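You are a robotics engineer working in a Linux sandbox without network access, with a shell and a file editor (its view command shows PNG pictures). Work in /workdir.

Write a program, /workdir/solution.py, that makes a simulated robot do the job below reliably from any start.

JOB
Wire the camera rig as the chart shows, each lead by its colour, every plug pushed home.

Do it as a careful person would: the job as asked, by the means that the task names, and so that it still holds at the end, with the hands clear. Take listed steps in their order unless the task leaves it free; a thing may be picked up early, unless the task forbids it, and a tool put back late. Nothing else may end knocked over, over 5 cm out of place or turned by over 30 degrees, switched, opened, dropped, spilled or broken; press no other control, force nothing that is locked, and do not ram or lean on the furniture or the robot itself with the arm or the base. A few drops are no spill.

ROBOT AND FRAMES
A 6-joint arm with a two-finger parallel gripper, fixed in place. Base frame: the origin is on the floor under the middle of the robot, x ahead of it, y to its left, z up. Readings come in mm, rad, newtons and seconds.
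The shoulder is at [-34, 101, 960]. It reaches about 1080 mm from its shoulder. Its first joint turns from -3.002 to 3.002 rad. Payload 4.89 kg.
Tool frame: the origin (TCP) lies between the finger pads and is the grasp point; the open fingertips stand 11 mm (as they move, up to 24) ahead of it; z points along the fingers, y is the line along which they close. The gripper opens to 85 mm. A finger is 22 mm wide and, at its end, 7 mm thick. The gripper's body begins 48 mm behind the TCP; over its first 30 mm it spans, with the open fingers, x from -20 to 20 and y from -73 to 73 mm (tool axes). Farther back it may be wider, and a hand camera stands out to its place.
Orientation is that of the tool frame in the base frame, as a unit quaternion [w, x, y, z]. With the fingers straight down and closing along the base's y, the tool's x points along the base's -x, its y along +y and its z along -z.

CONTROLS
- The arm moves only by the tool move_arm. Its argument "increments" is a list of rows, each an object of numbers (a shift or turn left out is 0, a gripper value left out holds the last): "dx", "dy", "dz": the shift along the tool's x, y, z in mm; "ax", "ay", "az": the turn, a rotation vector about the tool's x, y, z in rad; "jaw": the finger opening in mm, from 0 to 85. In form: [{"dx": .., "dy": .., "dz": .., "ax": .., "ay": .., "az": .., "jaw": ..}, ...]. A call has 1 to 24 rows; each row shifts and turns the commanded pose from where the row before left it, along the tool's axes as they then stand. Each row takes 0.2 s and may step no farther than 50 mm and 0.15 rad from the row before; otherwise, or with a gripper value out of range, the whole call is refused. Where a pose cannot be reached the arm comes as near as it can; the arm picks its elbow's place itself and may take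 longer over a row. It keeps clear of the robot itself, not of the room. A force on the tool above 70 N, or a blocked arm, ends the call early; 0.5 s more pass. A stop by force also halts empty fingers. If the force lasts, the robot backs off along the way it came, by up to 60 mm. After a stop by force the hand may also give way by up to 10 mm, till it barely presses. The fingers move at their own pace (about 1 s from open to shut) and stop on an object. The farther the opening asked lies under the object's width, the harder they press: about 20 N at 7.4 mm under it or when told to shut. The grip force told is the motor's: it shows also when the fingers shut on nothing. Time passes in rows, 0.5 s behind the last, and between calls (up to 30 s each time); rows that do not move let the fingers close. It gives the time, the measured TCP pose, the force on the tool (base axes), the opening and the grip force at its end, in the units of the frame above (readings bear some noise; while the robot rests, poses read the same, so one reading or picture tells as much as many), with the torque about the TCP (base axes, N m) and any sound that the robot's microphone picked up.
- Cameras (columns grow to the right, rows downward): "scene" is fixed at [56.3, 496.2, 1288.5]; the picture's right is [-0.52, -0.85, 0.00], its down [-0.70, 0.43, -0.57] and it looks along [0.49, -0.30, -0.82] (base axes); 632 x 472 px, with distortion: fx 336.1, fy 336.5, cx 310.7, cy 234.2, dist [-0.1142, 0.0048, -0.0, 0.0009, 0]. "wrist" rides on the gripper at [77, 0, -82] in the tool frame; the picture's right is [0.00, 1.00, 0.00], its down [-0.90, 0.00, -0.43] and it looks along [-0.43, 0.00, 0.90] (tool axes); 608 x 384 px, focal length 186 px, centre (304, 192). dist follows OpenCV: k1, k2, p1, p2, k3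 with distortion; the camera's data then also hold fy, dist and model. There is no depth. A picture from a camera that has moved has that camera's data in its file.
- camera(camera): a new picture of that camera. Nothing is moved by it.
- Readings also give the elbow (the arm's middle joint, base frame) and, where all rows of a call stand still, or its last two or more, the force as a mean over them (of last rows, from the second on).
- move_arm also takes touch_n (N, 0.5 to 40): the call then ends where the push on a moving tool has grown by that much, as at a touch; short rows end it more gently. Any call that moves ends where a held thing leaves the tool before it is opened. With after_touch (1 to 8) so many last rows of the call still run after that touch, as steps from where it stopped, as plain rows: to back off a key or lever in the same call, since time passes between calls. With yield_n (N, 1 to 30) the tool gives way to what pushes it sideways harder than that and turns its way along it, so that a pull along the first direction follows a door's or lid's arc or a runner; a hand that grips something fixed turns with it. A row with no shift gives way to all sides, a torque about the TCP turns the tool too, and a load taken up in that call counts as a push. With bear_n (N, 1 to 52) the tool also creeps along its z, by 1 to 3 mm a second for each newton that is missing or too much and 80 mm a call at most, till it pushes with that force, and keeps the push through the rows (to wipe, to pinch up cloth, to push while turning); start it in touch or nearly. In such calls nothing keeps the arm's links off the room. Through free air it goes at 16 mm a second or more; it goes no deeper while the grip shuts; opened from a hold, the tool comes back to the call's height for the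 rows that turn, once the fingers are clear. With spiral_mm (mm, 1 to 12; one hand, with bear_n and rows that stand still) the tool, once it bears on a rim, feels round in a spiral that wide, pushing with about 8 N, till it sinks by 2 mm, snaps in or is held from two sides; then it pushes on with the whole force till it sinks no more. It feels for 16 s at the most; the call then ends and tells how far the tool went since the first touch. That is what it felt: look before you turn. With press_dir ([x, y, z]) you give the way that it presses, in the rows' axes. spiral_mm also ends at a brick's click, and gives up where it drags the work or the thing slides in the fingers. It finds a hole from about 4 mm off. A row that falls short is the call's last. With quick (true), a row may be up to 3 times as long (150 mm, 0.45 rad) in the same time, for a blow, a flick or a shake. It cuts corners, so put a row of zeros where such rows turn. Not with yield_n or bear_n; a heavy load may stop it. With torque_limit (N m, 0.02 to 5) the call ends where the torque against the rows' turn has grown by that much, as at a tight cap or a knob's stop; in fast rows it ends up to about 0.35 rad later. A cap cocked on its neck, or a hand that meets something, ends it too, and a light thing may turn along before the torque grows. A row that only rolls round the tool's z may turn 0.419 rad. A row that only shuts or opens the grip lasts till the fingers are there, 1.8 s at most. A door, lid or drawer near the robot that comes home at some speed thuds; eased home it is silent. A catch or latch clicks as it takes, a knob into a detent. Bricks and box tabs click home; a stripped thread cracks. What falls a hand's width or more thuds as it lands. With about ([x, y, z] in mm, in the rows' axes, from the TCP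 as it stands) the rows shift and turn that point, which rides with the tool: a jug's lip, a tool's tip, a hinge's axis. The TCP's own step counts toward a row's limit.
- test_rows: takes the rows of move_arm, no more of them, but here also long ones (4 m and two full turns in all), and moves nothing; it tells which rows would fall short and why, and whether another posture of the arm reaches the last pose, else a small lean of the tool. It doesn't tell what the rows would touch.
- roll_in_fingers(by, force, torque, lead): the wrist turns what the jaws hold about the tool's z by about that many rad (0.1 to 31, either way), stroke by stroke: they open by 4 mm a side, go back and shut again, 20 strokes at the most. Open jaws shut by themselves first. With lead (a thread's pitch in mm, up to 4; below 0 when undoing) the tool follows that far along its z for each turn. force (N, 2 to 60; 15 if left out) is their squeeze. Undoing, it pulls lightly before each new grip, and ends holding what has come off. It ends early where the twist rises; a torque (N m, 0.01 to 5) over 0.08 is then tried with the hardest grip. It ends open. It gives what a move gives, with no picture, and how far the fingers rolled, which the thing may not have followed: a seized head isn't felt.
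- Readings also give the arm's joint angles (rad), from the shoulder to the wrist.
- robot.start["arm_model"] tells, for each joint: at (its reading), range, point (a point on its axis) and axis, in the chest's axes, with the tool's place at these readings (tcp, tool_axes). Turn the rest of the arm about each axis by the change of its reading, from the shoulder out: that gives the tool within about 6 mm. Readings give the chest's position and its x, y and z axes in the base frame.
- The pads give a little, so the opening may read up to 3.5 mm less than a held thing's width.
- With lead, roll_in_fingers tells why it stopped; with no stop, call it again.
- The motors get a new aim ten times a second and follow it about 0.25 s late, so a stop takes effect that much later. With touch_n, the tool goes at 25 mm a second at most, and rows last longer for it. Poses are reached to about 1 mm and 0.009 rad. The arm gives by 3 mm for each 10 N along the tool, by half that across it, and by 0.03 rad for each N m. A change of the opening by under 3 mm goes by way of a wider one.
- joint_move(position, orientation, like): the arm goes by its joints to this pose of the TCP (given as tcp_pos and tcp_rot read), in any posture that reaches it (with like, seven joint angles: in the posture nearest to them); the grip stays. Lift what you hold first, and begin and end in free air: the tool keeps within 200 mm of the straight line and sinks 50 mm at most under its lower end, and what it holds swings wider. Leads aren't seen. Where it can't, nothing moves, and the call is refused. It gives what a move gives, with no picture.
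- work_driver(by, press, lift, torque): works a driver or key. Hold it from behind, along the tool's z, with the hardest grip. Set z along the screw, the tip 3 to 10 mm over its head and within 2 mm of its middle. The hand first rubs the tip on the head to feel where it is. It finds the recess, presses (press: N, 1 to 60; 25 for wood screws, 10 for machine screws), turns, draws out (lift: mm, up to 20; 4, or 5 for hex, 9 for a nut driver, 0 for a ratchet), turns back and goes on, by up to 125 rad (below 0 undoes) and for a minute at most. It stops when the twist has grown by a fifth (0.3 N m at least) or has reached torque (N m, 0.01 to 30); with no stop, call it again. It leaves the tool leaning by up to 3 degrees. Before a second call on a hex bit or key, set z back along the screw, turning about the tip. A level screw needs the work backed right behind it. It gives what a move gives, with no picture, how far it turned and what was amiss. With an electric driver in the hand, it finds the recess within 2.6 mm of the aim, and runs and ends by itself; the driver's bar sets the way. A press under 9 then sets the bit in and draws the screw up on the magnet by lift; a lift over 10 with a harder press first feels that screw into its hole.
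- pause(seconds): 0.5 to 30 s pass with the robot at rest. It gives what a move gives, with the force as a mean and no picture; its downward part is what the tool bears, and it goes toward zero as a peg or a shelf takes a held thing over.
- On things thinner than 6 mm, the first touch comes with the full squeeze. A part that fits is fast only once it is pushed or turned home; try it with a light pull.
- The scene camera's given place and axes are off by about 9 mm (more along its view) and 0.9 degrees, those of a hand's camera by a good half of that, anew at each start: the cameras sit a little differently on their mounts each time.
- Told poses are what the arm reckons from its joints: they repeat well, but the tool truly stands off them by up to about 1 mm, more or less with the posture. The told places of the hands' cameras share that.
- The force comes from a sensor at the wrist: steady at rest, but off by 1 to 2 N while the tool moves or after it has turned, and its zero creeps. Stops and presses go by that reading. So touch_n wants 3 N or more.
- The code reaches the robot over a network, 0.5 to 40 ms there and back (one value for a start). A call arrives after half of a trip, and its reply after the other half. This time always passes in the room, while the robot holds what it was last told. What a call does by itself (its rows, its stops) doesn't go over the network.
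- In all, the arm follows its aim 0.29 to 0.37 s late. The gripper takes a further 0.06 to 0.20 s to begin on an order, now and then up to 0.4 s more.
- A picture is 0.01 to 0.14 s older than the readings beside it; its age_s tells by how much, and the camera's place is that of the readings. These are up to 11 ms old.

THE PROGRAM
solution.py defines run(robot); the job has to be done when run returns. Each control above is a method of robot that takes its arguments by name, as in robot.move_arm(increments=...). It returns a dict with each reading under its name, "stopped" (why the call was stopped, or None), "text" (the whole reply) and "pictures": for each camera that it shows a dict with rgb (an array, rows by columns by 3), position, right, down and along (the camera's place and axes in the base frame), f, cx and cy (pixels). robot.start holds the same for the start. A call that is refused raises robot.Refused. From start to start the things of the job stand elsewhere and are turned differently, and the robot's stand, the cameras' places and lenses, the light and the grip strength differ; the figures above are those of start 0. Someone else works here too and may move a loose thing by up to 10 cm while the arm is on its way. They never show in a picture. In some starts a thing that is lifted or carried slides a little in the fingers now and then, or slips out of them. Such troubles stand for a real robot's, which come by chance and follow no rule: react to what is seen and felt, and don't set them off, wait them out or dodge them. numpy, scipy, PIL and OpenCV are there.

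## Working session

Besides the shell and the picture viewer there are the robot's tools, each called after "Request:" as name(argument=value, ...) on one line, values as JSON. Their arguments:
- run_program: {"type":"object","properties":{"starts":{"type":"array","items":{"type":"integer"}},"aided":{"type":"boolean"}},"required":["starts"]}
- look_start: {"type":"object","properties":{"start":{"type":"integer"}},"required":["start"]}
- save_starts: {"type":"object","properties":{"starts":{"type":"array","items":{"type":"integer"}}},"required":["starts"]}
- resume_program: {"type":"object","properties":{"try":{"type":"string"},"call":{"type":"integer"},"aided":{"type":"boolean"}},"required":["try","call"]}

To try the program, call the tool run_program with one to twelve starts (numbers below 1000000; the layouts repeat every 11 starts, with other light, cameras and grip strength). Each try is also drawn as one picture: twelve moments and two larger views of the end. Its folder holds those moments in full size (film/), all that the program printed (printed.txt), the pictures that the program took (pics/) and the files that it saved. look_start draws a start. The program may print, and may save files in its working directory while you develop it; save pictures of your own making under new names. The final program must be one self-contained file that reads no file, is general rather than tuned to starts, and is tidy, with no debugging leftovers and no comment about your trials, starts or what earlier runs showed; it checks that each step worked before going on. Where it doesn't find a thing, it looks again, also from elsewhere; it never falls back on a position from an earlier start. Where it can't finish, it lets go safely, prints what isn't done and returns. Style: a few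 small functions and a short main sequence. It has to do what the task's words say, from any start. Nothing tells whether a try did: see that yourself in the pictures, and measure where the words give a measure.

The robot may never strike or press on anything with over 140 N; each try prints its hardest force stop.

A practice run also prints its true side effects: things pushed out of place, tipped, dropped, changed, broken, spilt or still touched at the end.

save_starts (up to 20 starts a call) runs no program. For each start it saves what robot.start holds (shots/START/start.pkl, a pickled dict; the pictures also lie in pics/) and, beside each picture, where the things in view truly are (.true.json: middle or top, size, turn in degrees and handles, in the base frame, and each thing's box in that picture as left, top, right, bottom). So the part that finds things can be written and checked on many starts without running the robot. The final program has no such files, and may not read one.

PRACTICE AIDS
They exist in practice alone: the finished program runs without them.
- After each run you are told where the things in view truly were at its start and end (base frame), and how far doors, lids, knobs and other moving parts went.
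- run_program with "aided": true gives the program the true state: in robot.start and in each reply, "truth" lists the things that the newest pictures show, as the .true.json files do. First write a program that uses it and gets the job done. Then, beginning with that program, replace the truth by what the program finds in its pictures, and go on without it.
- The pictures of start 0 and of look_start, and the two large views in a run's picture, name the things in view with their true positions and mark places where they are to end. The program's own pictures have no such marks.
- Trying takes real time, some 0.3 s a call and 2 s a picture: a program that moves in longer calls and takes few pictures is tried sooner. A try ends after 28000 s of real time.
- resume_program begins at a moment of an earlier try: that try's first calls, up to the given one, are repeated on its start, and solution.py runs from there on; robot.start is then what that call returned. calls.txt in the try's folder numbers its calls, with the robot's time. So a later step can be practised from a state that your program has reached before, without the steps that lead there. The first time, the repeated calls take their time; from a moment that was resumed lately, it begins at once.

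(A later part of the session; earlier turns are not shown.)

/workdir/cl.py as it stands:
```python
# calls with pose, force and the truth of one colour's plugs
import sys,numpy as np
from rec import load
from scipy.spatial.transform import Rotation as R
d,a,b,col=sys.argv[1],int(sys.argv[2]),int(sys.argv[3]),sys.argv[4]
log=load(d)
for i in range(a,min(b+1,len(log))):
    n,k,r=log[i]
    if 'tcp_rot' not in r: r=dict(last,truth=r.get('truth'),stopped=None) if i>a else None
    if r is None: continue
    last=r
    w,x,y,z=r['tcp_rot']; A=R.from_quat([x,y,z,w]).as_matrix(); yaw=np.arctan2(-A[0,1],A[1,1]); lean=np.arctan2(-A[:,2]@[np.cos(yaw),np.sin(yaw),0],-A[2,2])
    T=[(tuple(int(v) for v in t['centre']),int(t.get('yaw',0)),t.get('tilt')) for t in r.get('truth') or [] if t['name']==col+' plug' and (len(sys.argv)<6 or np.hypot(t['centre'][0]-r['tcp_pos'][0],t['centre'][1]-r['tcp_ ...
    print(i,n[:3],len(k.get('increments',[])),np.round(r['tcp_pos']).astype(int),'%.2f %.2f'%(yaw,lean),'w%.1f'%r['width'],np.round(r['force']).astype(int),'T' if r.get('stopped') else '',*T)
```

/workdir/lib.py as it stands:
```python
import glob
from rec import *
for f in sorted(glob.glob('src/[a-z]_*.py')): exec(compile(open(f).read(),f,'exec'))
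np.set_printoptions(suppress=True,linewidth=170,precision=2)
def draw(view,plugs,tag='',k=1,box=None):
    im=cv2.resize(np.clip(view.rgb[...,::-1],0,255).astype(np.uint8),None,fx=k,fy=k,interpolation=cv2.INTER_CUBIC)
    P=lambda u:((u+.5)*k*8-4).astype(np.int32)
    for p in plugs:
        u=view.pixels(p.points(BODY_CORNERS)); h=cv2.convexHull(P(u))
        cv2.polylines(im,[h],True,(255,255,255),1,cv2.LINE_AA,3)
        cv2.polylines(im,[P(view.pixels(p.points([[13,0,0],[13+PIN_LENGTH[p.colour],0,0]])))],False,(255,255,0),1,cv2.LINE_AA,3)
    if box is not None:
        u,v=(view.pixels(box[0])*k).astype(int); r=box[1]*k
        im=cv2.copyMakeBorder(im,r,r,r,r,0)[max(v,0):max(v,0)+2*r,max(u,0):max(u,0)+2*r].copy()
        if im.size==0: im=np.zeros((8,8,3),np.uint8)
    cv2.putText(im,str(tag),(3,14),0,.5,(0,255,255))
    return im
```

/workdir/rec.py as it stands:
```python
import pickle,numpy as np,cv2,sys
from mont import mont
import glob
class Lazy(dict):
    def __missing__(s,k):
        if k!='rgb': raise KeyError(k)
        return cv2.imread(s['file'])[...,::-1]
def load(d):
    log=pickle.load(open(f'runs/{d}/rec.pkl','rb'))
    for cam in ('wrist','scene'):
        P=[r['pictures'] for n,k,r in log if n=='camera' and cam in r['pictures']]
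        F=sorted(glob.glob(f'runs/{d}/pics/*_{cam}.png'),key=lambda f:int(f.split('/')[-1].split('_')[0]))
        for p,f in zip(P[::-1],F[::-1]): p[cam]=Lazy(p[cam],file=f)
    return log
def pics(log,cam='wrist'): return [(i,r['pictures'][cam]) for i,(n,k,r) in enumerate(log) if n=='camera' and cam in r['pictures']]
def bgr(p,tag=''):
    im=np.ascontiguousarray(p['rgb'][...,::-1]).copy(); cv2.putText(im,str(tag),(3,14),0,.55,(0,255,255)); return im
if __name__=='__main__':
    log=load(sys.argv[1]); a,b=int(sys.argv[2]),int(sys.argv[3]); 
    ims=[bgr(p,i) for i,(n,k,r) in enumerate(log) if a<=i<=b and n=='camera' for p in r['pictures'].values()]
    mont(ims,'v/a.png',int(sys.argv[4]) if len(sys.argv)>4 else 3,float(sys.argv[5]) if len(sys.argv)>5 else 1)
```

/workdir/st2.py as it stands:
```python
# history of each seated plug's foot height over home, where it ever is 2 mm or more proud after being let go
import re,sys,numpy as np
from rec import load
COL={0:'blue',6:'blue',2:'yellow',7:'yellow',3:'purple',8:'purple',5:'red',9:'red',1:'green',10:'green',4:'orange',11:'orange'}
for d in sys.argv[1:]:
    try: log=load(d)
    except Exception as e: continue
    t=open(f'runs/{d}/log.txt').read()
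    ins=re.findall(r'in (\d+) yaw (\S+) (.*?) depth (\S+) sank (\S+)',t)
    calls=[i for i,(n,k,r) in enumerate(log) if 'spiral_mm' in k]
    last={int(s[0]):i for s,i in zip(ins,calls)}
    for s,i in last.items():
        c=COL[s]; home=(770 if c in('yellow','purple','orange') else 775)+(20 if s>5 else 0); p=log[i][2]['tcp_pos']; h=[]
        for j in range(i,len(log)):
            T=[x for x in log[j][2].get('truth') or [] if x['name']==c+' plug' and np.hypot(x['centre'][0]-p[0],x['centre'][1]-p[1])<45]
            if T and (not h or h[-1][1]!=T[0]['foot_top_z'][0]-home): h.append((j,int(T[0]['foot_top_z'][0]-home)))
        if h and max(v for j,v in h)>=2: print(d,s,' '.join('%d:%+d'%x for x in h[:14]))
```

Request:
run_program(starts=[80,83,91,79,81,82,84,85,86,87,88,89], aided=true)

```text
start 80: the program ran to its end; ended at 1053 s after 537 calls; force stops 0; side effects: none; picture: runs/030_start80/film.png
truly, at the start (base frame, mm): blue lead middle [737.0, -197.0, 743.0]; blue plug middle [632.0, -257.0, 747.0], turned 70.0 degrees; blue plug middle [618.0, -220.0, 747.0], turned -71.0 degrees; green lead middle [700.0, 293.0, 743.0]; green plug middle [605.0, 217.0, 747.0], turned -93.0 degrees; green plug middle [602.0, 257.0, 747.0], turned -154.0 degrees; yellow lead middle [764.0, -341.0, 743.0]; yellow plug middle [644.0, -374.0, 747.0], turned -14.0 degrees; yellow plug middle [640.0, -334.0, 747.0], turned -25.0 degrees; purple lead middle [875.0, 438.0, 743.0]; purple plug middle [762.0, 488.0, 747.0], turned -53.0 degrees; purple plug middle [784.0, 522.0, 747.0], turned -64.0 degrees; orange lead middle [795.0, 312.0, 743.0]; orange plug middle [675.0, 339.0, 747.0], turned -22.0 degrees; orange plug middle [691.0, 376.0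, 747.0], turned -19.0 degrees; red lead middle [730.0, -128.0, 743.0]
truly, at the end (base frame, mm): blue lead middle [801.0, 237.0, 800.0]; blue plug middle [700.0, 203.0, 801.0], turned 90.0 degrees; blue plug middle [828.0, 219.0, 818.0], turned -88.0 degrees; green lead middle [737.0, 55.0, 833.0]; green plug middle [829.0, -17.0, 818.0], turned 90.0 degrees; green plug middle [698.0, 154.0, 799.0], turned 90.0 degrees; yellow lead middle [743.0, 179.0, 817.0]; yellow plug middle [828.0, 171.0, 816.0], turned 114.0 degrees; yellow plug middle [699.0, 102.0, 796.0], turned -90.0 degrees; purple lead middle [762.0, 130.0, 810.0]; purple plug middle [829.0, 101.0, 816.0], turned 113.0 degrees; purple plug middle [699.0, 52.0, 796.0], turned 2.0 degrees; orange lead middle [763.0, -87.0, 816.0]; orange plug middle [699.0, 2.0, 796.0], turned 89.0 degrees; orange plug middle [829.0, -65.0, 816.0], turned -112.0 degrees; red lead middle [814.0, -40.0, 822.0]
All six leads are connected.

start 83: the program ran to its end; ended at 1220 s after 655 calls; force stops 0; side effects: none; picture: runs/030_start83/film.png
truly, at the start (base frame, mm): blue lead middle [727.0, -155.0, 743.0]; blue plug middle [626.0, -222.0, 747.0], turned 43.0 degrees; blue plug middle [609.0, -186.0, 747.0], turned -154.0 degrees; green lead middle [593.0, 409.0, 743.0]; green plug middle [485.0, 353.0, 747.0], turned 120.0 degrees; green plug middle [473.0, 391.0, 747.0], turned -180.0 degrees; yellow lead middle [689.0, -281.0, 743.0]; yellow plug middle [585.0, -349.0, 747.0], turned 4.0 degrees; yellow plug middle [569.0, -313.0, 747.0], turned -7.0 degrees; purple lead middle [734.0, 501.0, 743.0]; purple plug middle [613.0, 473.0, 747.0], turned -45.0 degrees; purple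 plug middle [611.0, 514.0, 747.0], turned 4.0 degrees; orange lead middle [586.0, 502.0, 743.0]; orange plug middle [480.0, 438.0, 747.0], turned -161.0 degrees; orange plug middle [465.0, 475.0, 747.0], turned -60.0 degrees; red lead middle [589.0, -162.0, 744.0]
truly, at the end (base frame, mm): blue plug middle [518.0, 244.0, 798.0], turned 96.0 degrees; blue plug middle [646.0, 268.0, 818.0], turned -86.0 degrees; green lead middle [566.0, 84.0, 841.0]; green plug middle [520.0, 194.0, 798.0], turned 94.0 degrees; green plug middle [661.0, 33.0, 818.0], turned -86.0 degrees; yellow lead middle [639.0, 145.0, 826.0]; yellow plug middle [524.0, 143.0, 796.0], turned 51.0 degrees; yellow plug middle [649.0, 221.0, 816.0], turned 2.0 degrees; purple lead middle [593.0, 82.0, 812.0]; purple plug middle [527.0, 94.0, 796.0], turned -36.0 degrees; purple plug middle [654.0, 151.0, 816.0], turned 120.0 degrees; orange lead middle [580.0, -26.0, 812.0]; orange plug middle [530.0, 44.0, 796.0], turned 160.0 degrees; orange plug middle [665.0, -15.0, 816.0], turned -107.0 degrees; red lead middle [588.0, 22.0, 765.0]; red plug middle [552.0, -92.0, 749.0], turned 61.0 degrees
Not done, still to be connected: red

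start 91: the program ran to its end; ended at 1084 s after 548 calls; force stops 0; side effects: none; picture: runs/030_start91/film.png
truly, at the start (base frame, mm): blue lead middle [737.0, -197.0, 743.0]; blue plug middle [631.0, -257.0, 747.0], turned 70.0 degrees; blue plug middle [618.0, -220.0, 747.0], turned -71.0 degrees; green lead middle [700.0, 292.0, 743.0]; green plug middle [605.0, 217.0, 747.0], turned -93.0 degrees; green plug middle [602.0, 257.0, 747.0], turned -154.0 degrees; yellow lead middle [764.0, -341.0, 743.0]; yellow plug middle [644.0, -374.0, 747.0], turned -14.0 degrees; yellow plug middle [640.0, -334.0, 747.0], turned -25.0 degrees; purple lead middle [875.0, 438.0, 743.0]; purple plug middle [762.0, 488.0, 747.0], turned -53.0 degrees; purple plug middle [784.0, 522.0, 747.0], turned -64.0 degrees; orange lead middle [795.0, 311.0, 743.0]; orange plug middle [675.0, 339.0, 747.0], turned -22.0 degrees; orange plug middle [691.0, 376.0, 747.0], turned -19.0 degrees; red lead middle [730.0, -128.0, 743.0]
truly, at the end (base frame, mm): blue lead middle [794.0, 238.0, 800.0]; blue plug middle [697.0, 201.0, 800.0], turned 91.0 degrees; blue plug middle [828.0, 219.0, 818.0], turned -89.0 degrees; green lead middle [735.0, 51.0, 829.0]; green plug middle [829.0, -17.0, 818.0], turned 91.0 degrees; green plug middle [699.0, 152.0, 798.0], turned 90.0 degrees; yellow lead middle [788.0, 87.0, 847.0]; yellow plug middle [699.0, 102.0, 796.0], turned -178.0 degrees; yellow plug middle [828.0, 171.0, 816.0], turned -2.0 degrees; purple lead middle [762.0, 132.0, 812.0]; purple plug middle [829.0, 101.0, 816.0], turned 113.0 degrees; purple plug middle [699.0, 52.0, 796.0], turned 4.0 degrees; orange lead middle [738.0, -86.0, 816.0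]; orange plug middle [698.0, 2.0, 796.0], turned 91.0 degrees; orange plug middle [829.0, -65.0, 816.0], turned -114.0 degrees; red lead middle [817.0, -42.0, 824.0]
All six leads are connected.

start 79: the program ran to its end; ended at 1349 s after 692 calls; force stops 0; side effects: none; picture: runs/030_start79/film.png
truly, at the start (base frame, mm): blue lead middle [834.0, -260.0, 743.0]; blue plug middle [715.0, -285.0, 747.0], turned 10.0 degrees; blue plug middle [713.0, -245.0, 747.0], turned -50.0 degrees; green lead middle [742.0, 310.0, 743.0]; green plug middle [623.0, 286.0, 747.0], turned 101.0 degrees; green plug middle [621.0, 326.0, 747.0], turned 174.0 degrees; yellow lead middle [696.0, -427.0, 743.0]; yellow plug middle [576.0, -395.0, 747.0], turned -44.0 degrees; yellow plug middle [592.0, -358.0, 747.0], turned -55.0 degrees; purple lead middle [698.0, 427.0, 743.0]; purple plug middle [580.0, 466.0, 747.0], turned -46.0 degrees; purple plug middle [599.0, 502.0, 747.0], turned 170.0 degrees; orange lead middle [777.0, 452.0, 745.0]; orange plug middle [691.0, 362.0, 747.0], turned 34.0 degrees; orange plug middle [666.0, 395.0, 747.0], turned 38.0 degrees; red lead middle [851.0, -183.0, 743.0]
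truly, at the end (base frame, mm): blue lead middle [702.0, 137.0, 828.0]; blue plug middle [755.0, 203.0, 818.0], turned -95.0 degrees; blue plug middle [626.0, 197.0, 799.0], turned -93.0 degrees; green lead middle [703.0, 75.0, 843.0]; green plug middle [621.0, 145.0, 798.0], turned -95.0 degrees; green plug middle [737.0, -33.0, 818.0], turned 85.0 degrees; yellow lead middle [681.0, 159.0, 816.0]; yellow plug middle [617.0, 96.0, 796.0], turned 87.0 degrees; yellow plug middle [752.0, 155.0, 819.0], turned 88.0 degrees; purple lead middle [706.0, 114.0, 826.0]; purple plug middle [613.0, 46.0, 796.0], turned -178.0 degrees; purple plug middle [747.0, 85.0, 816.0], turned -26.0 degrees; orange lead middle [680.0, -91.0, 815.0]; orange plug middle [734.0, -81.0, 816.0], turned -117.0 degrees; orange plug middle [609.0, -4.0, 796.0], turned -96.0 degrees; red lead middle [675.0, -39.0, 817.0]
All six leads are connected.

start 81: the program ran to its end; ended at 1094 s after 558 calls; force stops 0; side effects: none; picture: runs/030_start81/film.png
truly, at the start (base frame, mm): blue lead middle [744.0, -147.0, 743.0]; blue plug middle [624.0, -133.0, 747.0], turned 167.0 degrees; blue plug middle [635.0, -95.0, 747.0], turned 119.0 degrees; green lead middle [862.0, 460.0, 743.0]; green plug middle [742.0, 423.0, 747.0], turned 175.0 degrees; green plug middle [750.0, 442.0, 747.0], turned -6.0 degrees; yellow lead middle [693.0, -163.0, 746.0]; yellow plug middle [590.0, -227.0, 747.0], turned 28.0 degrees; yellow plug middle [571.0, -192.0, 747.0], turned -6.0 degrees; purple lead middle [695.0, 589.0, 743.0]; purple plug middle [571.0, 567.0, 747.0], turned -111.0 degrees; purple plug middle [575.0, 606.0, 747.0], turned -99.0 degrees; orange lead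 middle [763.0, 520.0, 743.0]; orange plug middle [638.0, 517.0, 747.0], turned -96.0 degrees; orange plug middle [645.0, 556.0, 747.0], turned 21.0 degrees; red lead middle [842.0, -89.0, 743.0]
truly, at the end (base frame, mm): blue lead middle [719.0, 345.0, 808.0]; blue plug middle [740.0, 337.0, 818.0], turned -93.0 degrees; blue plug middle [609.0, 328.0, 798.0], turned -92.0 degrees; green lead middle [707.0, 221.0, 841.0]; green plug middle [606.0, 279.0, 798.0], turned 85.0 degrees; green plug middle [724.0, 101.0, 818.0], turned 87.0 degrees; yellow lead middle [697.0, 308.0, 815.0]; yellow plug middle [737.0, 289.0, 816.0], turned 1.0 degrees; yellow plug middle [602.0, 229.0, 796.0], turned -91.0 degrees; purple lead middle [663.0, 243.0, 814.0]; purple plug middle [599.0, 179.0, 796.0], turned 112.0 degrees; purple plug middle [732.0, 219.0, 816.0], turned 114.0 degrees; orange lead middle [689.0, 52.0, 817.0]; orange plug middle [596.0, 129.0, 796.0], turned 86.0 degrees; orange plug middle [721.0, 53.0, 816.0], turned 19.0 degrees; red lead middle [713.0, 95.0, 826.0]
All six leads are connected.

start 82: the program ran to its end; ended at 1042 s after 535 calls; force stops 0; side effects: none; picture: runs/030_start82/film.png
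truly, at the start (base frame, mm): blue lead middle [809.0, -195.0, 743.0]; blue plug middle [688.0, -185.0, 747.0], turned -30.0 degrees; blue plug middle [698.0, -146.0, 747.0], turned -67.0 degrees; green lead middle [821.0, 408.0, 743.0]; green plug middle [699.0, 388.0, 747.0], turned 172.0 degrees; green plug middle [703.0, 429.0, 747.0], turned 3.0 degrees; yellow lead middle [669.0, -239.0, 743.0]; yellow plug middle [562.0, -294.0, 747.0], turned -5.0 degrees; yellow plug middle [545.0, -258.0, 747.0], turned -140.0 degrees; purple lead middle [633.0, 403.0, 743.0]; purple plug middle [508.0, 414.0, 747.0], turned 174.0 degrees; purple plug middle [519.0, 453.0, 747.0], turned -26.0 degrees; orange lead middle [705.0, 558.0, 743.0]; orange plug middle [611.0, 477.0, 747.0], turned 11.0 degrees; orange plug middle [590.0, 511.0, 747.0], turned 0.0 degrees; red lead middle [695.0, -57.0, 743.0]
truly, at the end (base frame, mm): blue lead middle [652.0, 309.0, 805.0]; blue plug middle [677.0, 300.0, 818.0], turned -84.0 degrees; blue plug middle [549.0, 274.0, 798.0], turned -84.0 degrees; green lead middle [650.0, 170.0, 873.0]; green plug middle [694.0, 65.0, 818.0], turned -86.0 degrees; green plug middle [552.0, 224.0, 798.0], turned -86.0 degrees; yellow lead middle [638.0, 157.0, 843.0]; yellow plug middle [556.0, 174.0, 796.0], turned 75.0 degrees; yellow plug middle [681.0, 252.0, 817.0], turned 68.0 degrees; purple lead middle [612.0, 209.0, 813.0]; purple plug middle [560.0, 124.0, 796.0], turned 76.0 degrees; purple plug middle [686.0, 182.0, 816.0], turned 119.0 degrees; orange lead middle [629.0, -4.0, 813.0]; orange plug middle [563.0, 74.0, 796.0], turned 71.0 degrees; orange plug middle [698.0, 17.0, 818.0], turned -109.0 degrees; red lead middle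 [680.0, 58.0, 826.0]
All six leads are connected.

start 84: the program ran to its end; ended at 1990 s after 994 calls; force stops 1, the hardest at 70 N; side effects: none; picture: runs/030_start84/film.png
truly, at the start (base frame, mm): blue lead middle [742.0, -61.0, 744.0]; blue plug middle [643.0, -130.0, 747.0], turned 41.0 degrees; blue plug middle [625.0, -94.0, 747.0], turned -85.0 degrees; green lead middle [833.0, 499.0, 744.0]; green plug middle [712.0, 489.0, 747.0], turned -9.0 degrees; green plug middle [715.0, 529.0, 747.0], turned -93.0 degrees; yellow lead middle [756.0, -211.0, 743.0]; yellow plug middle [633.0, -223.0, 747.0], turned -24.0 degrees; yellow plug middle [635.0, -183.0, 747.0], turned -35.0 degrees; purple lead middle [677.0, 684.0, 743.0]; purple plug middle [570.0, 622.0, 747.0], turned 1.0 degrees; purple plug middle [555.0, 659.0, 747.0], turned -10.0 degrees; orange lead middle [734.0, 487.0, 743.0]; orange plug middle [611.0, 468.0, 747.0], turned -175.0 degrees; orange plug middle [611.0, 508.0, 747.0], turned -98.0 degrees; red lead middle [783.0, -35.0, 745.0]
truly, at the end (base frame, mm): blue lead middle [665.0, 300.0, 815.0]; blue plug middle [620.0, 323.0, 799.0], turned -90.0 degrees; blue plug middle [749.0, 334.0, 819.0], turned -91.0 degrees; green lead middle [711.0, 207.0, 851.0]; green plug middle [618.0, 271.0, 798.0], turned -91.0 degrees; green plug middle [745.0, 100.0, 818.0], turned 90.0 degrees; yellow lead middle [706.0, 304.0, 817.0]; yellow plug middle [749.0, 288.0, 816.0], turned 4.0 degrees; yellow plug middle [617.0, 221.0, 796.0], turned -86.0 degrees; purple lead middle [675.0, 254.0, 810.0]; purple plug middle [747.0, 218.0, 816.0], turned 107.0 degrees; purple plug middle [616.0, 171.0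, 797.0], turned -1.0 degrees; orange lead middle [700.0, 47.0, 810.0]; orange plug middle [744.0, 52.0, 816.0], turned 21.0 degrees; orange plug middle [615.0, 121.0, 795.0], turned -180.0 degrees; red lead middle [680.0, 122.0, 803.0]
All six leads are connected.

start 85: the program ran to its end; ended at 1377 s after 708 calls; force stops 0; side effects: none; picture: runs/030_start85/film.png
truly, at the start (base frame, mm): blue lead middle [834.0, -294.0, 744.0]; blue plug middle [712.0, -288.0, 747.0], turned -11.0 degrees; blue plug middle [722.0, -251.0, 747.0], turned -87.0 degrees; green lead middle [863.0, 371.0, 744.0]; green plug middle [776.0, 284.0, 747.0], turned 153.0 degrees; green plug middle [755.0, 319.0, 747.0], turned 140.0 degrees; yellow lead middle [751.0, -338.0, 743.0]; yellow plug middle [644.0, -397.0, 747.0], turned 40.0 degrees; yellow plug middle [628.0, -360.0, 747.0], turned -147.0 degrees; purple lead middle [838.0, 429.0, 743.0]; purple plug middle [722.0, 469.0, 747.0], turned -82.0 degrees; purple plug middle [739.0, 505.0, 747.0], turned -135.0 degrees; orange lead middle [739.0, 341.0, 744.0]; orange plug middle [618.0, 328.0, 747.0], turned 27.0 degrees; orange plug middle [620.0, 368.0, 747.0], turned 58.0 degrees; red lead middle [786.0, -170.0, 743.0]
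truly, at the end (base frame, mm): blue lead middle [755.0, 127.0, 819.0]; blue plug middle [810.0, 185.0, 818.0], turned -95.0 degrees; blue plug middle [681.0, 176.0, 800.0], turned -92.0 degrees; green lead middle [736.0, -1.0, 845.0]; green plug middle [799.0, -50.0, 818.0], turned 86.0 degrees; green plug middle [677.0, 124.0, 798.0], turned 87.0 degrees; yellow lead middle [715.0, 160.0, 817.0]; yellow plug middle [675.0, 74.0, 796.0], turned 175.0 degrees; yellow plug middle [808.0, 137.0, 816.0], turned 114.0 degrees; purple lead middle [772.0, 100.0, 831.0]; purple plug middle [805.0, 67.0, 816.0], turned -20.0 degrees; purple plug middle [673.0, 24.0, 796.0], turned 2.0 degrees; orange lead middle [727.0, -111.0, 802.0]; orange plug middle [670.0, -26.0, 796.0], turned 81.0 degrees; orange plug middle [797.0, -98.0, 816.0], turned -113.0 degrees; red lead middle [696.0, 17.0, 818.0]
All six leads are connected.

start 86: the program ran to its end; ended at 1176 s after 611 calls; force stops 0; side effects: none; picture: runs/030_start86/film.png
truly, at the start (base frame, mm): blue lead middle [673.0, -245.0, 743.0]; blue plug middle [559.0, -267.0, 747.0], turned -82.0 degrees; blue plug middle [550.0, -228.0, 747.0], turned 177.0 degrees; green lead middle [768.0, 304.0, 743.0]; green plug middle [649.0, 277.0, 747.0], turned 72.0 degrees; green plug middle [647.0, 317.0, 747.0], turned 14.0 degrees; yellow lead middle [869.0, -331.0, 743.0]; yellow plug middle [755.0, -379.0, 747.0], turned -7.0 degrees; yellow plug middle [745.0, -340.0, 747.0], turned -17.0 degrees; purple lead middle [752.0, 578.0, 743.0]; purple plug middle [658.0, 497.0, 747.0], turned -12.0 degrees; purple plug middle [637.0, 531.0, 747.0], turned -28.0 degrees; orange lead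 middle [673.0, 358.0, 743.0]; orange plug middle [550.0, 343.0, 747.0], turned -22.0 degrees; orange plug middle [551.0, 383.0, 747.0], turned -33.0 degrees; red lead middle [852.0, -203.0, 743.0]
truly, at the end (base frame, mm): blue lead middle [715.0, 204.0, 831.0]; blue plug middle [618.0, 197.0, 798.0], turned 89.0 degrees; blue plug middle [748.0, 208.0, 818.0], turned -91.0 degrees; green lead middle [717.0, 90.0, 851.0]; green plug middle [615.0, 147.0, 798.0], turned 87.0 degrees; green plug middle [736.0, -28.0, 818.0], turned 87.0 degrees; yellow lead middle [689.0, 87.0, 831.0]; yellow plug middle [613.0, 97.0, 796.0], turned 178.0 degrees; yellow plug middle [746.0, 160.0, 816.0], turned -5.0 degrees; purple lead middle [716.0, 47.0, 813.0]; purple plug middle [610.0, 47.0, 796.0], turned 23.0 degrees; purple plug middle [742.0, 90.0, 816.0], turned 117.0 degrees; orange lead middle [639.0, -62.0, 822.0]; orange plug middle [608.0, -3.0, 796.0], turned 88.0 degrees; orange plug middle [734.0, -76.0, 816.0], turned -119.0 degrees; red lead middle [725.0, -39.0, 829.0]
All six leads are connected.

start 87: the program ran to its end; ended at 1169 s after 605 calls; force stops 0; side effects: none; picture: runs/030_start87/film.png
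truly, at the start (base frame, mm): blue lead middle [879.0, -330.0, 743.0]; blue plug middle [768.0, -280.0, 747.0], turned -26.0 degrees; blue plug middle [790.0, -246.0, 747.0], turned -87.0 degrees; green lead middle [907.0, 294.0, 743.0]; green plug middle [784.0, 282.0, 747.0], turned 163.0 degrees; green plug middle [792.0, 321.0, 747.0], turned 108.0 degrees; yellow lead middle [826.0, -443.0, 743.0]; yellow plug middle [708.0, -406.0, 747.0], turned -47.0 degrees; yellow plug middle [725.0, -370.0, 747.0], turned -57.0 degrees; purple lead middle [829.0, 443.0, 743.0]; purple plug middle [705.0, 445.0, 747.0], turned -30.0 degrees; purple plug middle [712.0, 484.0, 747.0], turned -41.0 degrees; orange lead middle [805.0, 344.0, 743.0]; orange plug middle [680.0, 331.0, 747.0], turned -132.0 degrees; orange plug middle [697.0, 368.0, 747.0], turned 1.0 degrees; red lead middle [769.0, -189.0, 743.0]
truly, at the end (base frame, mm): blue lead middle [803.0, 131.0, 845.0]; blue plug middle [854.0, 201.0, 818.0], turned -95.0 degrees; blue plug middle [726.0, 195.0, 800.0], turned -92.0 degrees; green lead middle [816.0, 73.0, 851.0]; green plug middle [721.0, 143.0, 798.0], turned -93.0 degrees; green plug middle [840.0, -34.0, 818.0], turned 86.0 degrees; yellow lead middle [811.0, 76.0, 837.0]; yellow plug middle [718.0, 92.0, 796.0], turned 176.0 degrees; yellow plug middle [851.0, 153.0, 816.0], turned -7.0 degrees; purple lead middle [781.0, 116.0, 809.0]; purple plug middle [847.0, 83.0, 816.0], turned 107.0 degrees; purple plug middle [715.0, 42.0, 796.0], turned -68.0 degrees; orange lead middle [772.0, -101.0, 826.0]; orange plug middle [712.0, -8.0, 796.0], turned -4.0 degrees; orange plug middle [838.0, -82.0, 816.0], turned -120.0 degrees; red lead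 middle [829.0, -40.0, 827.0]
All six leads are connected.

start 88: the program ran to its end; ended at 1202 s after 644 calls; force stops 0; side effects: none; picture: runs/030_start88/film.png
truly, at the start (base frame, mm): blue lead middle [677.0, -17.0, 743.0]; blue plug middle [573.0, -80.0, 747.0], turned 41.0 degrees; blue plug middle [558.0, -43.0, 747.0], turned -49.0 degrees; green lead middle [797.0, 540.0, 744.0]; green plug middle [682.0, 499.0, 747.0], turned 114.0 degrees; green plug middle [676.0, 547.0, 747.0], turned 8.0 degrees; yellow lead middle [730.0, -174.0, 743.0]; yellow plug middle [606.0, -173.0, 747.0], turned -30.0 degrees; yellow plug middle [613.0, -134.0, 747.0], turned -41.0 degrees; purple lead middle [627.0, 603.0, 743.0]; purple plug middle [507.0, 572.0, 747.0], turned 26.0 degrees; purple plug middle [504.0, 612.0, 747.0], turned -20.0 degrees; orange lead middle [681.0, 545.0, 743.0]; orange plug middle [578.0, 482.0, 747.0], turned 15.0 degrees; orange plug middle [558.0, 518.0, 747.0], turned -124.0 degrees; red lead middle [755.0, 33.0, 767.0]
truly, at the end (base frame, mm): blue lead middle [648.0, 418.0, 806.0]; blue plug middle [550.0, 386.0, 798.0], turned 86.0 degrees; blue plug middle [681.0, 389.0, 818.0], turned -95.0 degrees; green lead middle [638.0, 277.0, 857.0]; green plug middle [545.0, 336.0, 798.0], turned 84.0 degrees; green plug middle [658.0, 156.0, 818.0], turned 83.0 degrees; yellow lead middle [633.0, 369.0, 821.0]; yellow plug middle [676.0, 342.0, 816.0], turned -2.0 degrees; yellow plug middle [540.0, 286.0, 796.0], turned -2.0 degrees; purple lead middle [605.0, 317.0, 810.0]; purple plug middle [669.0, 273.0, 816.0], turned 104.0 degrees; purple plug middle [535.0, 237.0, 796.0], turned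 20.0 degrees; orange lead middle [555.0, 109.0, 803.0]; orange plug middle [653.0, 107.0, 816.0], turned -147.0 degrees; orange plug middle [530.0, 187.0, 796.0], turned -119.0 degrees; red lead middle [643.0, 150.0, 836.0]
All six leads are connected.

start 89: the program ran to its end; ended at 1083 s after 568 calls; force stops 0; side effects: none; picture: runs/030_start89/film.png
truly, at the start (base frame, mm): blue lead middle [631.0, -186.0, 743.0]; blue plug middle [519.0, -215.0, 747.0], turned -133.0 degrees; blue plug middle [507.0, -177.0, 747.0], turned 126.0 degrees; green lead middle [798.0, 385.0, 743.0]; green plug middle [683.0, 345.0, 747.0], turned 80.0 degrees; green plug middle [676.0, 384.0, 747.0], turned 21.0 degrees; yellow lead middle [735.0, -357.0, 743.0]; yellow plug middle [618.0, -314.0, 747.0], turned -49.0 degrees; yellow plug middle [638.0, -279.0, 747.0], turned -60.0 degrees; purple lead middle [628.0, 579.0, 743.0]; purple plug middle [527.0, 506.0, 747.0], turned 6.0 degrees; purple plug middle [509.0, 542.0, 747.0], turned -4.0 degrees; orange lead middle [706.0, 424.0, 743.0]; orange plug middle [580.0, 411.0, 747.0], turned -156.0 degrees; orange plug middle [592.0, 450.0, 747.0], turned -15.0 degrees; red lead middle [687.0, -105.0, 743.0]
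truly, at the end (base frame, mm): blue lead middle [622.0, 235.0, 820.0]; blue plug middle [679.0, 253.0, 818.0], turned -81.0 degrees; blue plug middle [554.0, 218.0, 798.0], turned 99.0 degrees; green lead middle [670.0, 130.0, 856.0]; green plug middle [563.0, 169.0, 800.0], turned 98.0 degrees; green plug middle [713.0, 20.0, 818.0], turned 97.0 degrees; yellow lead middle [630.0, 215.0, 821.0]; yellow plug middle [686.0, 206.0, 816.0], turned 14.0 degrees; yellow plug middle [567.0, 119.0, 796.0], turned -101.0 degrees; purple lead middle [612.0, 172.0, 814.0]; purple plug middle [696.0, 137.0, 816.0], turned 97.0 degrees; purple plug middle [575.0, 70.0, 796.0], turned 51.0 degrees; orange lead middle [636.0, -69.0, 821.0]; orange plug middle [720.0, -28.0, 816.0], turned -112.0 degrees; orange plug middle [582.0, 20.0, 796.0], turned -174.0 degrees; red lead middle [704.0, 8.0, 829.0]
All six leads are connected.
```

```bash
cd /workdir; python3 st1.py $(ls runs | grep -E '^030_'); python3 st2.py $(ls runs | grep -E '^030_') | cut -c1-200; python3 lg.py 030_start83 030_start84 | cut -c1-330
```

```text
030_start79 9 5 11 4 [8@224 S d14.2 f0/0] 3 [7@353 - d13.8 f2/3] [7@368 - d14.0 f2/2] [7@383 - d16.3 f2/3] [7@398 - d15.5 f2/2] [7@461 S d14.0 f1/2] 2 6 0 10 1
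030_start80 8 3 9 5 6 0 7 2 11 4 10 1
030_start81 8 3 7 2 6 0 9 5 10 1 11 [4@545 S d14.2 f0/0]
030_start82 8 3 6 0 7 2 9 5 11 4 10 1
030_start83 8 3 7 2 6 0 11 4 10 1
030_start84 8 [3@125 - d-1.8 f11/47] [3@136 - d0.9 f10/47] [3@147 - d0.6 f10/48] [3@158 - d2.2 f10/128] [3@212 - d7.5 f6/8] 3 7 2 6 0 9 9 6 0 5 10 [1@897 S d9.2 f0/0] 11 4
030_start85 9 5 11 [4@194 - d9.0 f4/6] 4 8 3 6 0 7 [2@470 - d12.2 f2/3] [2@485 - d13.6 f2/3] [2@500 - d13.1 f2/3] [2@515 - d15.5 f2/3] [2@568 - d12.8 f2/3] [2@583 - d13.1 f2/3] 2 10 1
030_start86 8 3 7 2 [6@239 - d8.5 f2/2] 6 0 [9@379 - d10.8 f?/?] 9 5 11 4 10 1
030_start87 8 [3@110 - d12.9 f5/6] 3 7 2 6 0 9 5 11 4 10 [1@577 S d8.4 f0/0] [1@592 S d9.2 f0/0]
030_start88 8 3 7 2 6 0 9 5 [11@451 - d9.4 f4/5] [11@466 - d13.8 f2/3] [11@481 - d12.9 f2/2] 11 4 10 1
030_start89 8 3 7 2 6 0 9 5 11 [4@442 - d10.3 f4/5] 4 10 [1@555 S d9.1 f1/1]
030_start91 8 3 9 5 7 2 6 0 11 4 10 1
030_start79 7 461:+1 462:+2 486:+3
030_start80 0 281:+0 521:+1 522:+3 526:+2
030_start82 11 402:+1 510:+2
030_start85 0 395:+0 693:+2 695:+1
030_start91 0 361:+0 532:+1 533:+2 535:+1 536:+2
== 030_start83
36 n0 pu(612,515,748,-176,3,-2) c0.00/0.05 >532,557,-176,L0.8 T t-0.4/-0.3 in8y2.0OK14.6
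81 n1 pu(731,430,747,53,3,-7) >712,425,53,L0.8 T a(2,1) t2.1/1.9 in3y-0.8OK14.8
127 n2 ye(570,-312,747,-155,1,6) L1.05 t0.9/1.1 in7y0.0OK14.4
167 n3 ye(709,463,747,86,1,-5) >724,425,35,L0.8 T t2.4/2.3 in2y-0.8OK14.9
211 n4 bl(609,-186,746,-154,2,9) c0.00/0.04 >532,-235,-155,L1.05 T t0.6/0.5 in6y-1.6OK9.6
259 n5 bl(556,533,747,120,3,-1) c0.09/0.06 >532,557,120,L0.92 |slide 8 T a(-8,1) t0.5/0.4 in0y-1.6OK9.9
308 n6 |pair 1.38 -> 0.42 re(528,-70,752,-150,-6,3)f0.73 c0.08/0.06 |shift None
324 n6 or(467,477,747,-158,1,2) L1.05 t0.9/0.8 in11y-2.0OK14.4
363 n7 or(614,-293,747,-100,2,4) L0.92 t1.7/1.7 in4y1.2OK14.7
400 n8 gr(472,392,747,-162,1,-4) L1.05 t0.7/0.7 in10y-1.6OK9.7
439 n9 gr(600,-216,746,-117,3,8) >568,-223,-135,L1.05 a(2,-1) t1.2/1.1 in1y0.0OK10.0
482 n10 |start over red
497 n10 |start over red |cable [534.5 -88.9 743. ] [544.3 -78.8 743.7] -2.9812874303094414
513 n10 |start over red
524 n10 |start over red
535 n10 |start over red
550 n10 re(530,-89,781,140,-27,22) c0.17/0.31 >508,-115,140,L1.05 |slide 32 a(12,-7) T T a(-18,2)f0.00 |no grip [-15.9 22.3 4.2 0. 0. ] 0.0
575 n10 |start over red |cable [589. -29.3 750. ] [586.6 -27.9 755.9] 0.7601042683525421 T |cable width 0.0 [-0.9 0.6 27.6]
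597 n10 |start over red
608 n10 |start over red
619 n10 re(531,-89,781,140,-27,22) c0.15/0.31 >508,-115,140,L1.05 |slide 32 a(12,-7) T T T |no grip [-13.6 17.4 5.3 0. 0. ] 18.4
645 n10 |start over red
656 n10 |Not done, still to be connected: red
== 030_start84
36 n0 pu(572,622,747,-159,0,0) >594,600,150,L1.05 T a(13,4) a(3,1) t1.1/1.0 in8y2.0OK15.0
85 n1 pu(656,509,750,147,53,29) >630,420,-179,L0.8 a(-1,-2) SHORT SHORT SHORT SHORT T a(14,1) a(3,1) t-1.2/-5.6 T T |sweep stopped in3y0.0FAIL d-1.8 s1.0 t-3.4/-3.7 in3y0.0FAIL d0.9 s1.0 t-4.4/-5.1 in3y0.0FAIL d0.6 s0.9 t-5.2/-5.4 in3y0.0FAIL d2.2 s1.8 T
177 n1 pu(607,-46,750,-133,16,6) >582,-48,-133,L0.8 T a(-11,0) sq? t-1.2/-1.1 in3y0.0FAIL d7.5 s7.2 t-2.2/-2.1 in3y0.0OK14.5
241 n2 ye(634,-224,747,176,0,2) L1.05 t1.0/1.1 in7y0.0OK14.9
281 n3 ye(684,550,751,125,13,-7) >762,576,108,L0.8 a(0,-1) T a(3,2) t2.1/1.8 in2y0.0OK15.4
324 n4 bl(625,-95,746,-152,2,8) L1.05 sq? t0.5/0.3 in6y-1.6OK9.6
365 n5 bl(648,520,752,126,12,22) c0.05/0.12 >606,588,126,L0.92 |slide 24 T a(-10,2) a(-4,1) t1.6/1.6 in0y0.0OK10.5
417 n6 |pair 1.55 -> 0.41 re(680,454,751,66,-3,1) c0.32/0.30 >642,564,66,L0.8 |slide -32 a(25,-3) |no grip [ 0.4 -0.1 0.5 0. 0. ] 6.3
442 n6 |pair 1.63 -> 0.68 re(677,486,750,-79,-9,-0) c0.15/0.21 >642,564,-62,L0.92 |slide -32 a(26,6) |no grip [-0. 0.3 0. 0. 0. ] 14.3
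466 n6 re(689,393,755,-100,10,20)f0.45
481 n6 |pair 1.78 -> 0.90 re(702,461,750,-118,4,5) c0.22/0.28 >642,528,-66,L1.05 |slide 32 a(4,1) a(-18,0)f0.33 |no grip [-0. 0.6 -0.1 0. 0. ] 3.1
505 n6 |pair 1.77 -> 0.86 re(717,482,752,-129,3,1) c0.23/0.29 >618,540,-77,L0.8 |slide -16 T T T |no grip [7.3 8.3 8.6 0. 0. ] 18.9
531 n6 |pair 1.42 -> 0.25 re(720,483,752,63,-1,1) c0.14/0.23 >642,552,63,L0.92 |slide -40 |[540] STOP stopped in row 1: the force on the tool passed its limit at a(26,3) |no grip [ 1.1 0.2 -0.2 0. 0. ] 6.6
555 n6 |pair 1.17 -> 0.19 re(757,494,749,48,-2,-0) c0.29/0.15 >678,552,48,L0.92 |slide 24 T a(4,1) |[575] HEARD pop sq? t3.0/2.7 in9y0.4OK10.6 |not standing blue 0
604 n6 |start over red |[607] HEARD pop t0.6/0.6 in9y0.4OK10.9
637 n6 re(750,-73,748,-72,3,0) >750,-84,-55,L0.8 a(0,-1)f0.60 |no grip [-0.5 -0.3 0.2 0. 0. ] 14.0
660 n6 |start over blue |[663] HEARD pop sq? t-1.7/-1.6 in6y-1.6OK9.7
694 n6 bl(694,480,748,49,6,-2) c0.00/0.09 L0.92 |no grip [ 0.4 0.6 -0.2 0. 0. ] 24.8 >678,552,49,L0.92 a(0,4) a(-8,0) a(-4,0) a(-4,1) sq? t3.8/2.4 in0y-1.6OK9.6
766 n7 re(748,-74,749,-71,2,18) >750,-84,-54,L0.8 T a(3,-1) t1.8/1.5 in5y0.0OK10.9
810 n8 SHORT gr(761,542,747,-179,2,-10) >726,564,130,L0.8 T a(-5,1) SHORT SHORT t1.7/1.7 in10y1.6OK10.6
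867 n9 gr(716,-82,746,-116,2,8) >762,-84,-116,L0.8 T sq? t4.3/0.6 in1y-1.6OK9.2
911 n10 |pair 1.39 -> 0.24 or(637,458,747,175,0,-4) c0.17/0.14 >630,420,175,L0.8 |slide -16 a(5,0) t0.4/0.4 in11y0.4OK17.8
959 n11 or(713,-175,747,-112,1,4) L0.8 t0.7/0.7 in4y0.0OK15.3
995 n12 |All six leads are connected.
```

```bash
cd /workdir; python3 replay.py 030_start83:0,1,2,4,6,10; cp v/a.png v/b.png; python3 replay.py 030_start84:0,1,2,6,7,12
```

```text
(no output)
```

View /workdir/v/b.png

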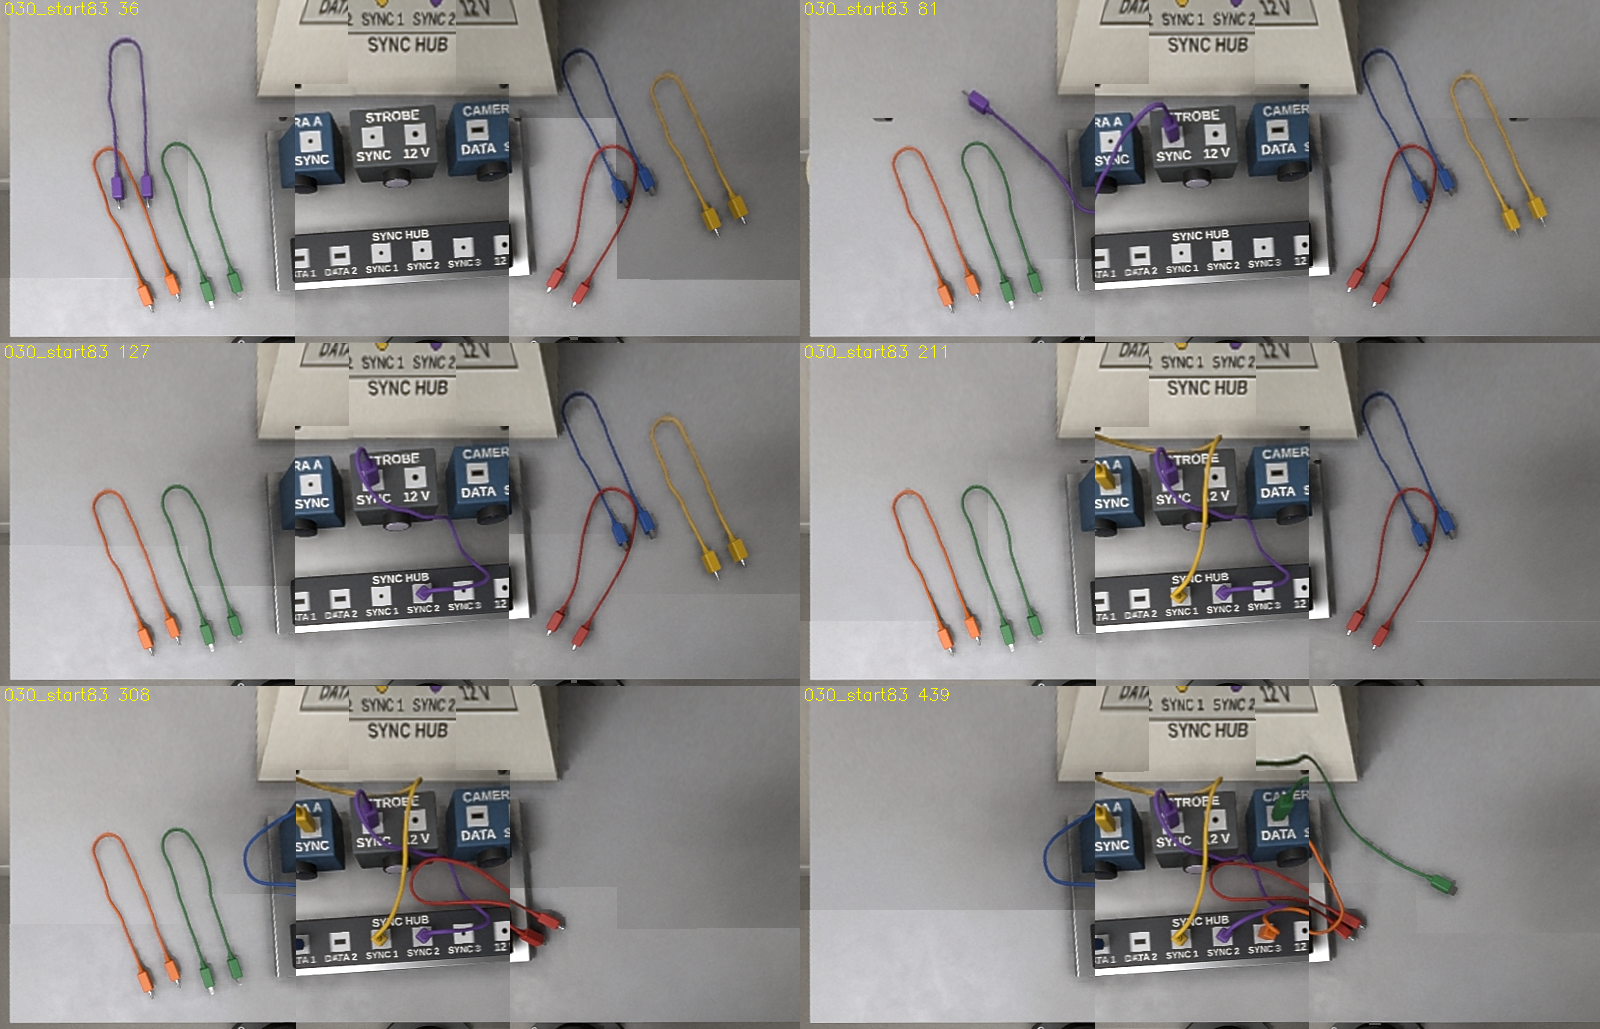

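View /workdir/v/a.png

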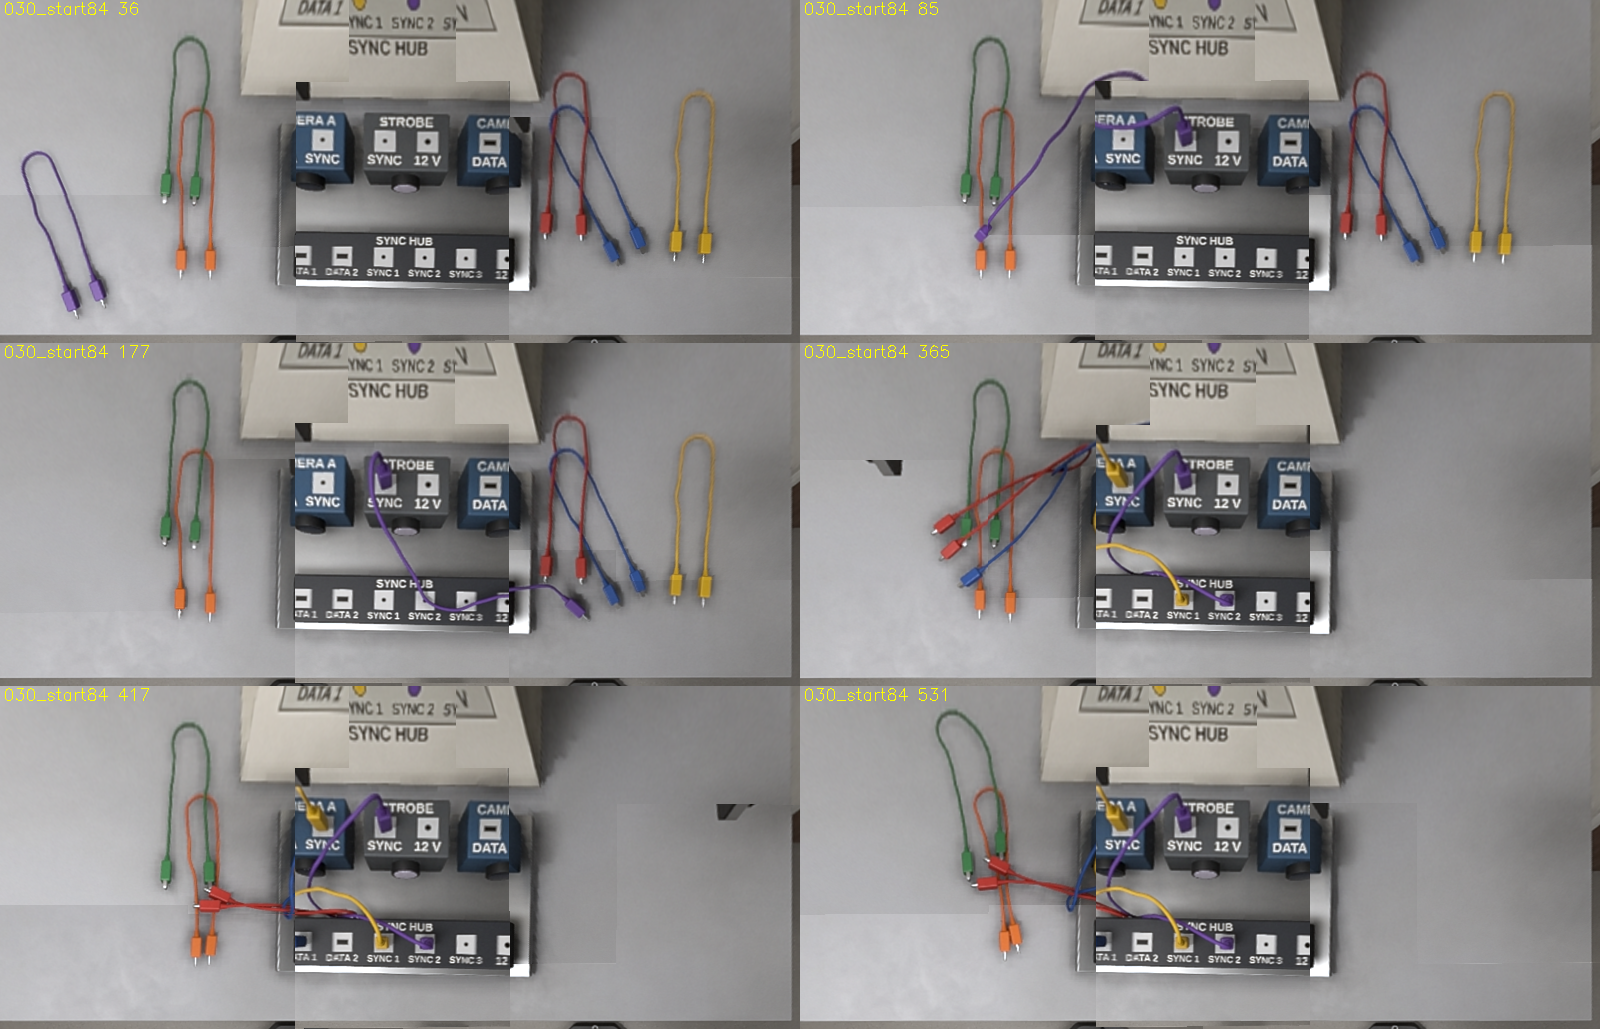

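```bash
cd /workdir; for s in 83 84; do grep -E '^   ([a-z]-?[0-9]+ ?)+$' runs/030_start$s/log.txt | head -8; echo; done; sed -n '/^\[531\]/,/^\[604\]/p' runs/030_start84/log.txt; python3 cl.py 030_start84 536 545 red 2>&1 | cut -c1-250 | head -30
```

```text
   r18 r13 o-31 o-31 y-6 y-18 g-32 g-33 b-31 b-36 p13 p24
   r12 r16 o-19 o-19 y23 y11 g-32 g-31 b-3 b-11 p90
   r12 r12 o-19 o-19 y26 y15 g-32 g-32 b-3 b-9
   r12 r13 o-17 o-17 y80 g-32 g-33 b-2 b-7
   r12 r12 o-17 o-17 g-32 g-32 b23 b17
   r-51 r-1 o-53 o-53 g-30 g-30 b81 b-6
   r-51 r-1 o-17 o-17 g-30 g-30
   r-51 r-46 o-17 o-17 g-30 g-30

   r-55 r15 o-43 o-54 y5 y5 g-40 g-41 b-36 b-36 p16 p-4
   r-55 r15 o-79 o-86 y29 y29 g-40 g-42 b-10 b-10 p76 p49
   r-55 r14 o-54 o-43 y31 y31 g-36 g-45 b-10 b-10 p79
   r-55 r14 o-54 o-43 y31 y31 g-34 g-45 b-10 b-10
   r-54 r15 o-101 o-89 y79 g-80 g-80 b13 b13
   r15 r-54 o-43 o-32 g-26 g-37 b16 b16
   r-0 r-4 r-22 r-25 r-26 o-101 o-105 g-54 g-62 b78
   r12 r-73 r-73 r-53 r-11 o-72 o-78 g-42 g-25

[531] 1052s [0, 2, 3, 6, 7, 8]
   r2 r-93 r-0 r-3 r-53 r-73 o-26 o-55 g-47 g-56
   pair 1.42 -> 0.25
   seen red [719.9 483.  752.   63.3  -1.    0.8] m0.249 1.00
   crowd 0.14 0.23
   lean False
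   shift (False, [642.0, 552.0], 63, 0.92)
   slide -40
   again [-0.6 -0.2  0. ] 1.00
   [540] STOP stopped in row 1: the force on the tool passed its limit at 70 N (the readings are from after the stop); the c
   again [25.9  3.4 -0.3] 0.93
   no grip [ 1.1  0.2 -0.2  0.   0. ] 6.6
[555] 1098s [0, 2, 3, 6, 7, 8]
   r-53 r9 r-1 r-73 r-1 r4 o-51 o-43 g-40 g-62
   pair 1.17 -> 0.19
   seen red [756.9 494.4 749.3  48.2  -2.1  -0.2] m0.194 1.00
   crowd 0.29 0.15
   lean False
   shift (False, [678.0, 552.0], 48, 0.92)
   slide 24
   again [ 0.3 -0.2 -0. ] 1.00
   again [ 1.2 -0.2 -0. ] 1.00
   [567] STOP stopped in row 3: the force on the tool changed by as much as was asked; the commanded pose now lies on the ro
   again [4.  0.6 0. ] 1.00
   land [ 666. -120.  747.] [  56. -314.  -37.]
   [575] HEARD pop
   square False
   [584] STOP stopped in row 6: the force on the tool changed by as much as was asked; the commanded pose now lies on the ro
   [586] STOP stopped in row 6: the force on the tool changed by as much as was asked; the commanded pose now lies on the ro
   top 3.0/2.7
   in 9 yaw 0.39 snap depth 10.6 sank 8.2 [0.4 0.7] 14.0
   not standing blue 0
[604] 1209s [2, 3, 6, 7, 8, 9]
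537 mov 3 [703 445 786] -2.02 0.01 w23.4 [-7  0  1] 
538 mov 14 [719 482 770] -2.02 0.00 w23.4 [-1 -1  0] 
539 mov 2 [720 482 770] -2.02 0.00 w23.4 [0 1 0] 
540 mov 1 [720 482 770] -2.01 0.01 w6.6 [1 1 5] T
541 cam 0 [720 482 770] -2.01 0.01 w6.6 [1 1 5] 
542 mov 1 [720 482 771] -2.01 0.01 w26.9 [0 0 1] 
543 mov 5 [720 481 850] -2.01 0.01 w26.9 [0 0 0] 
544 mov 21 [692 495 970] 0.00 0.16 w22.8 [ 6 -1 -1] 
545 mov 2 [691 495 969] 0.00 0.16 w84.7 [ 5  0 -1] 
```

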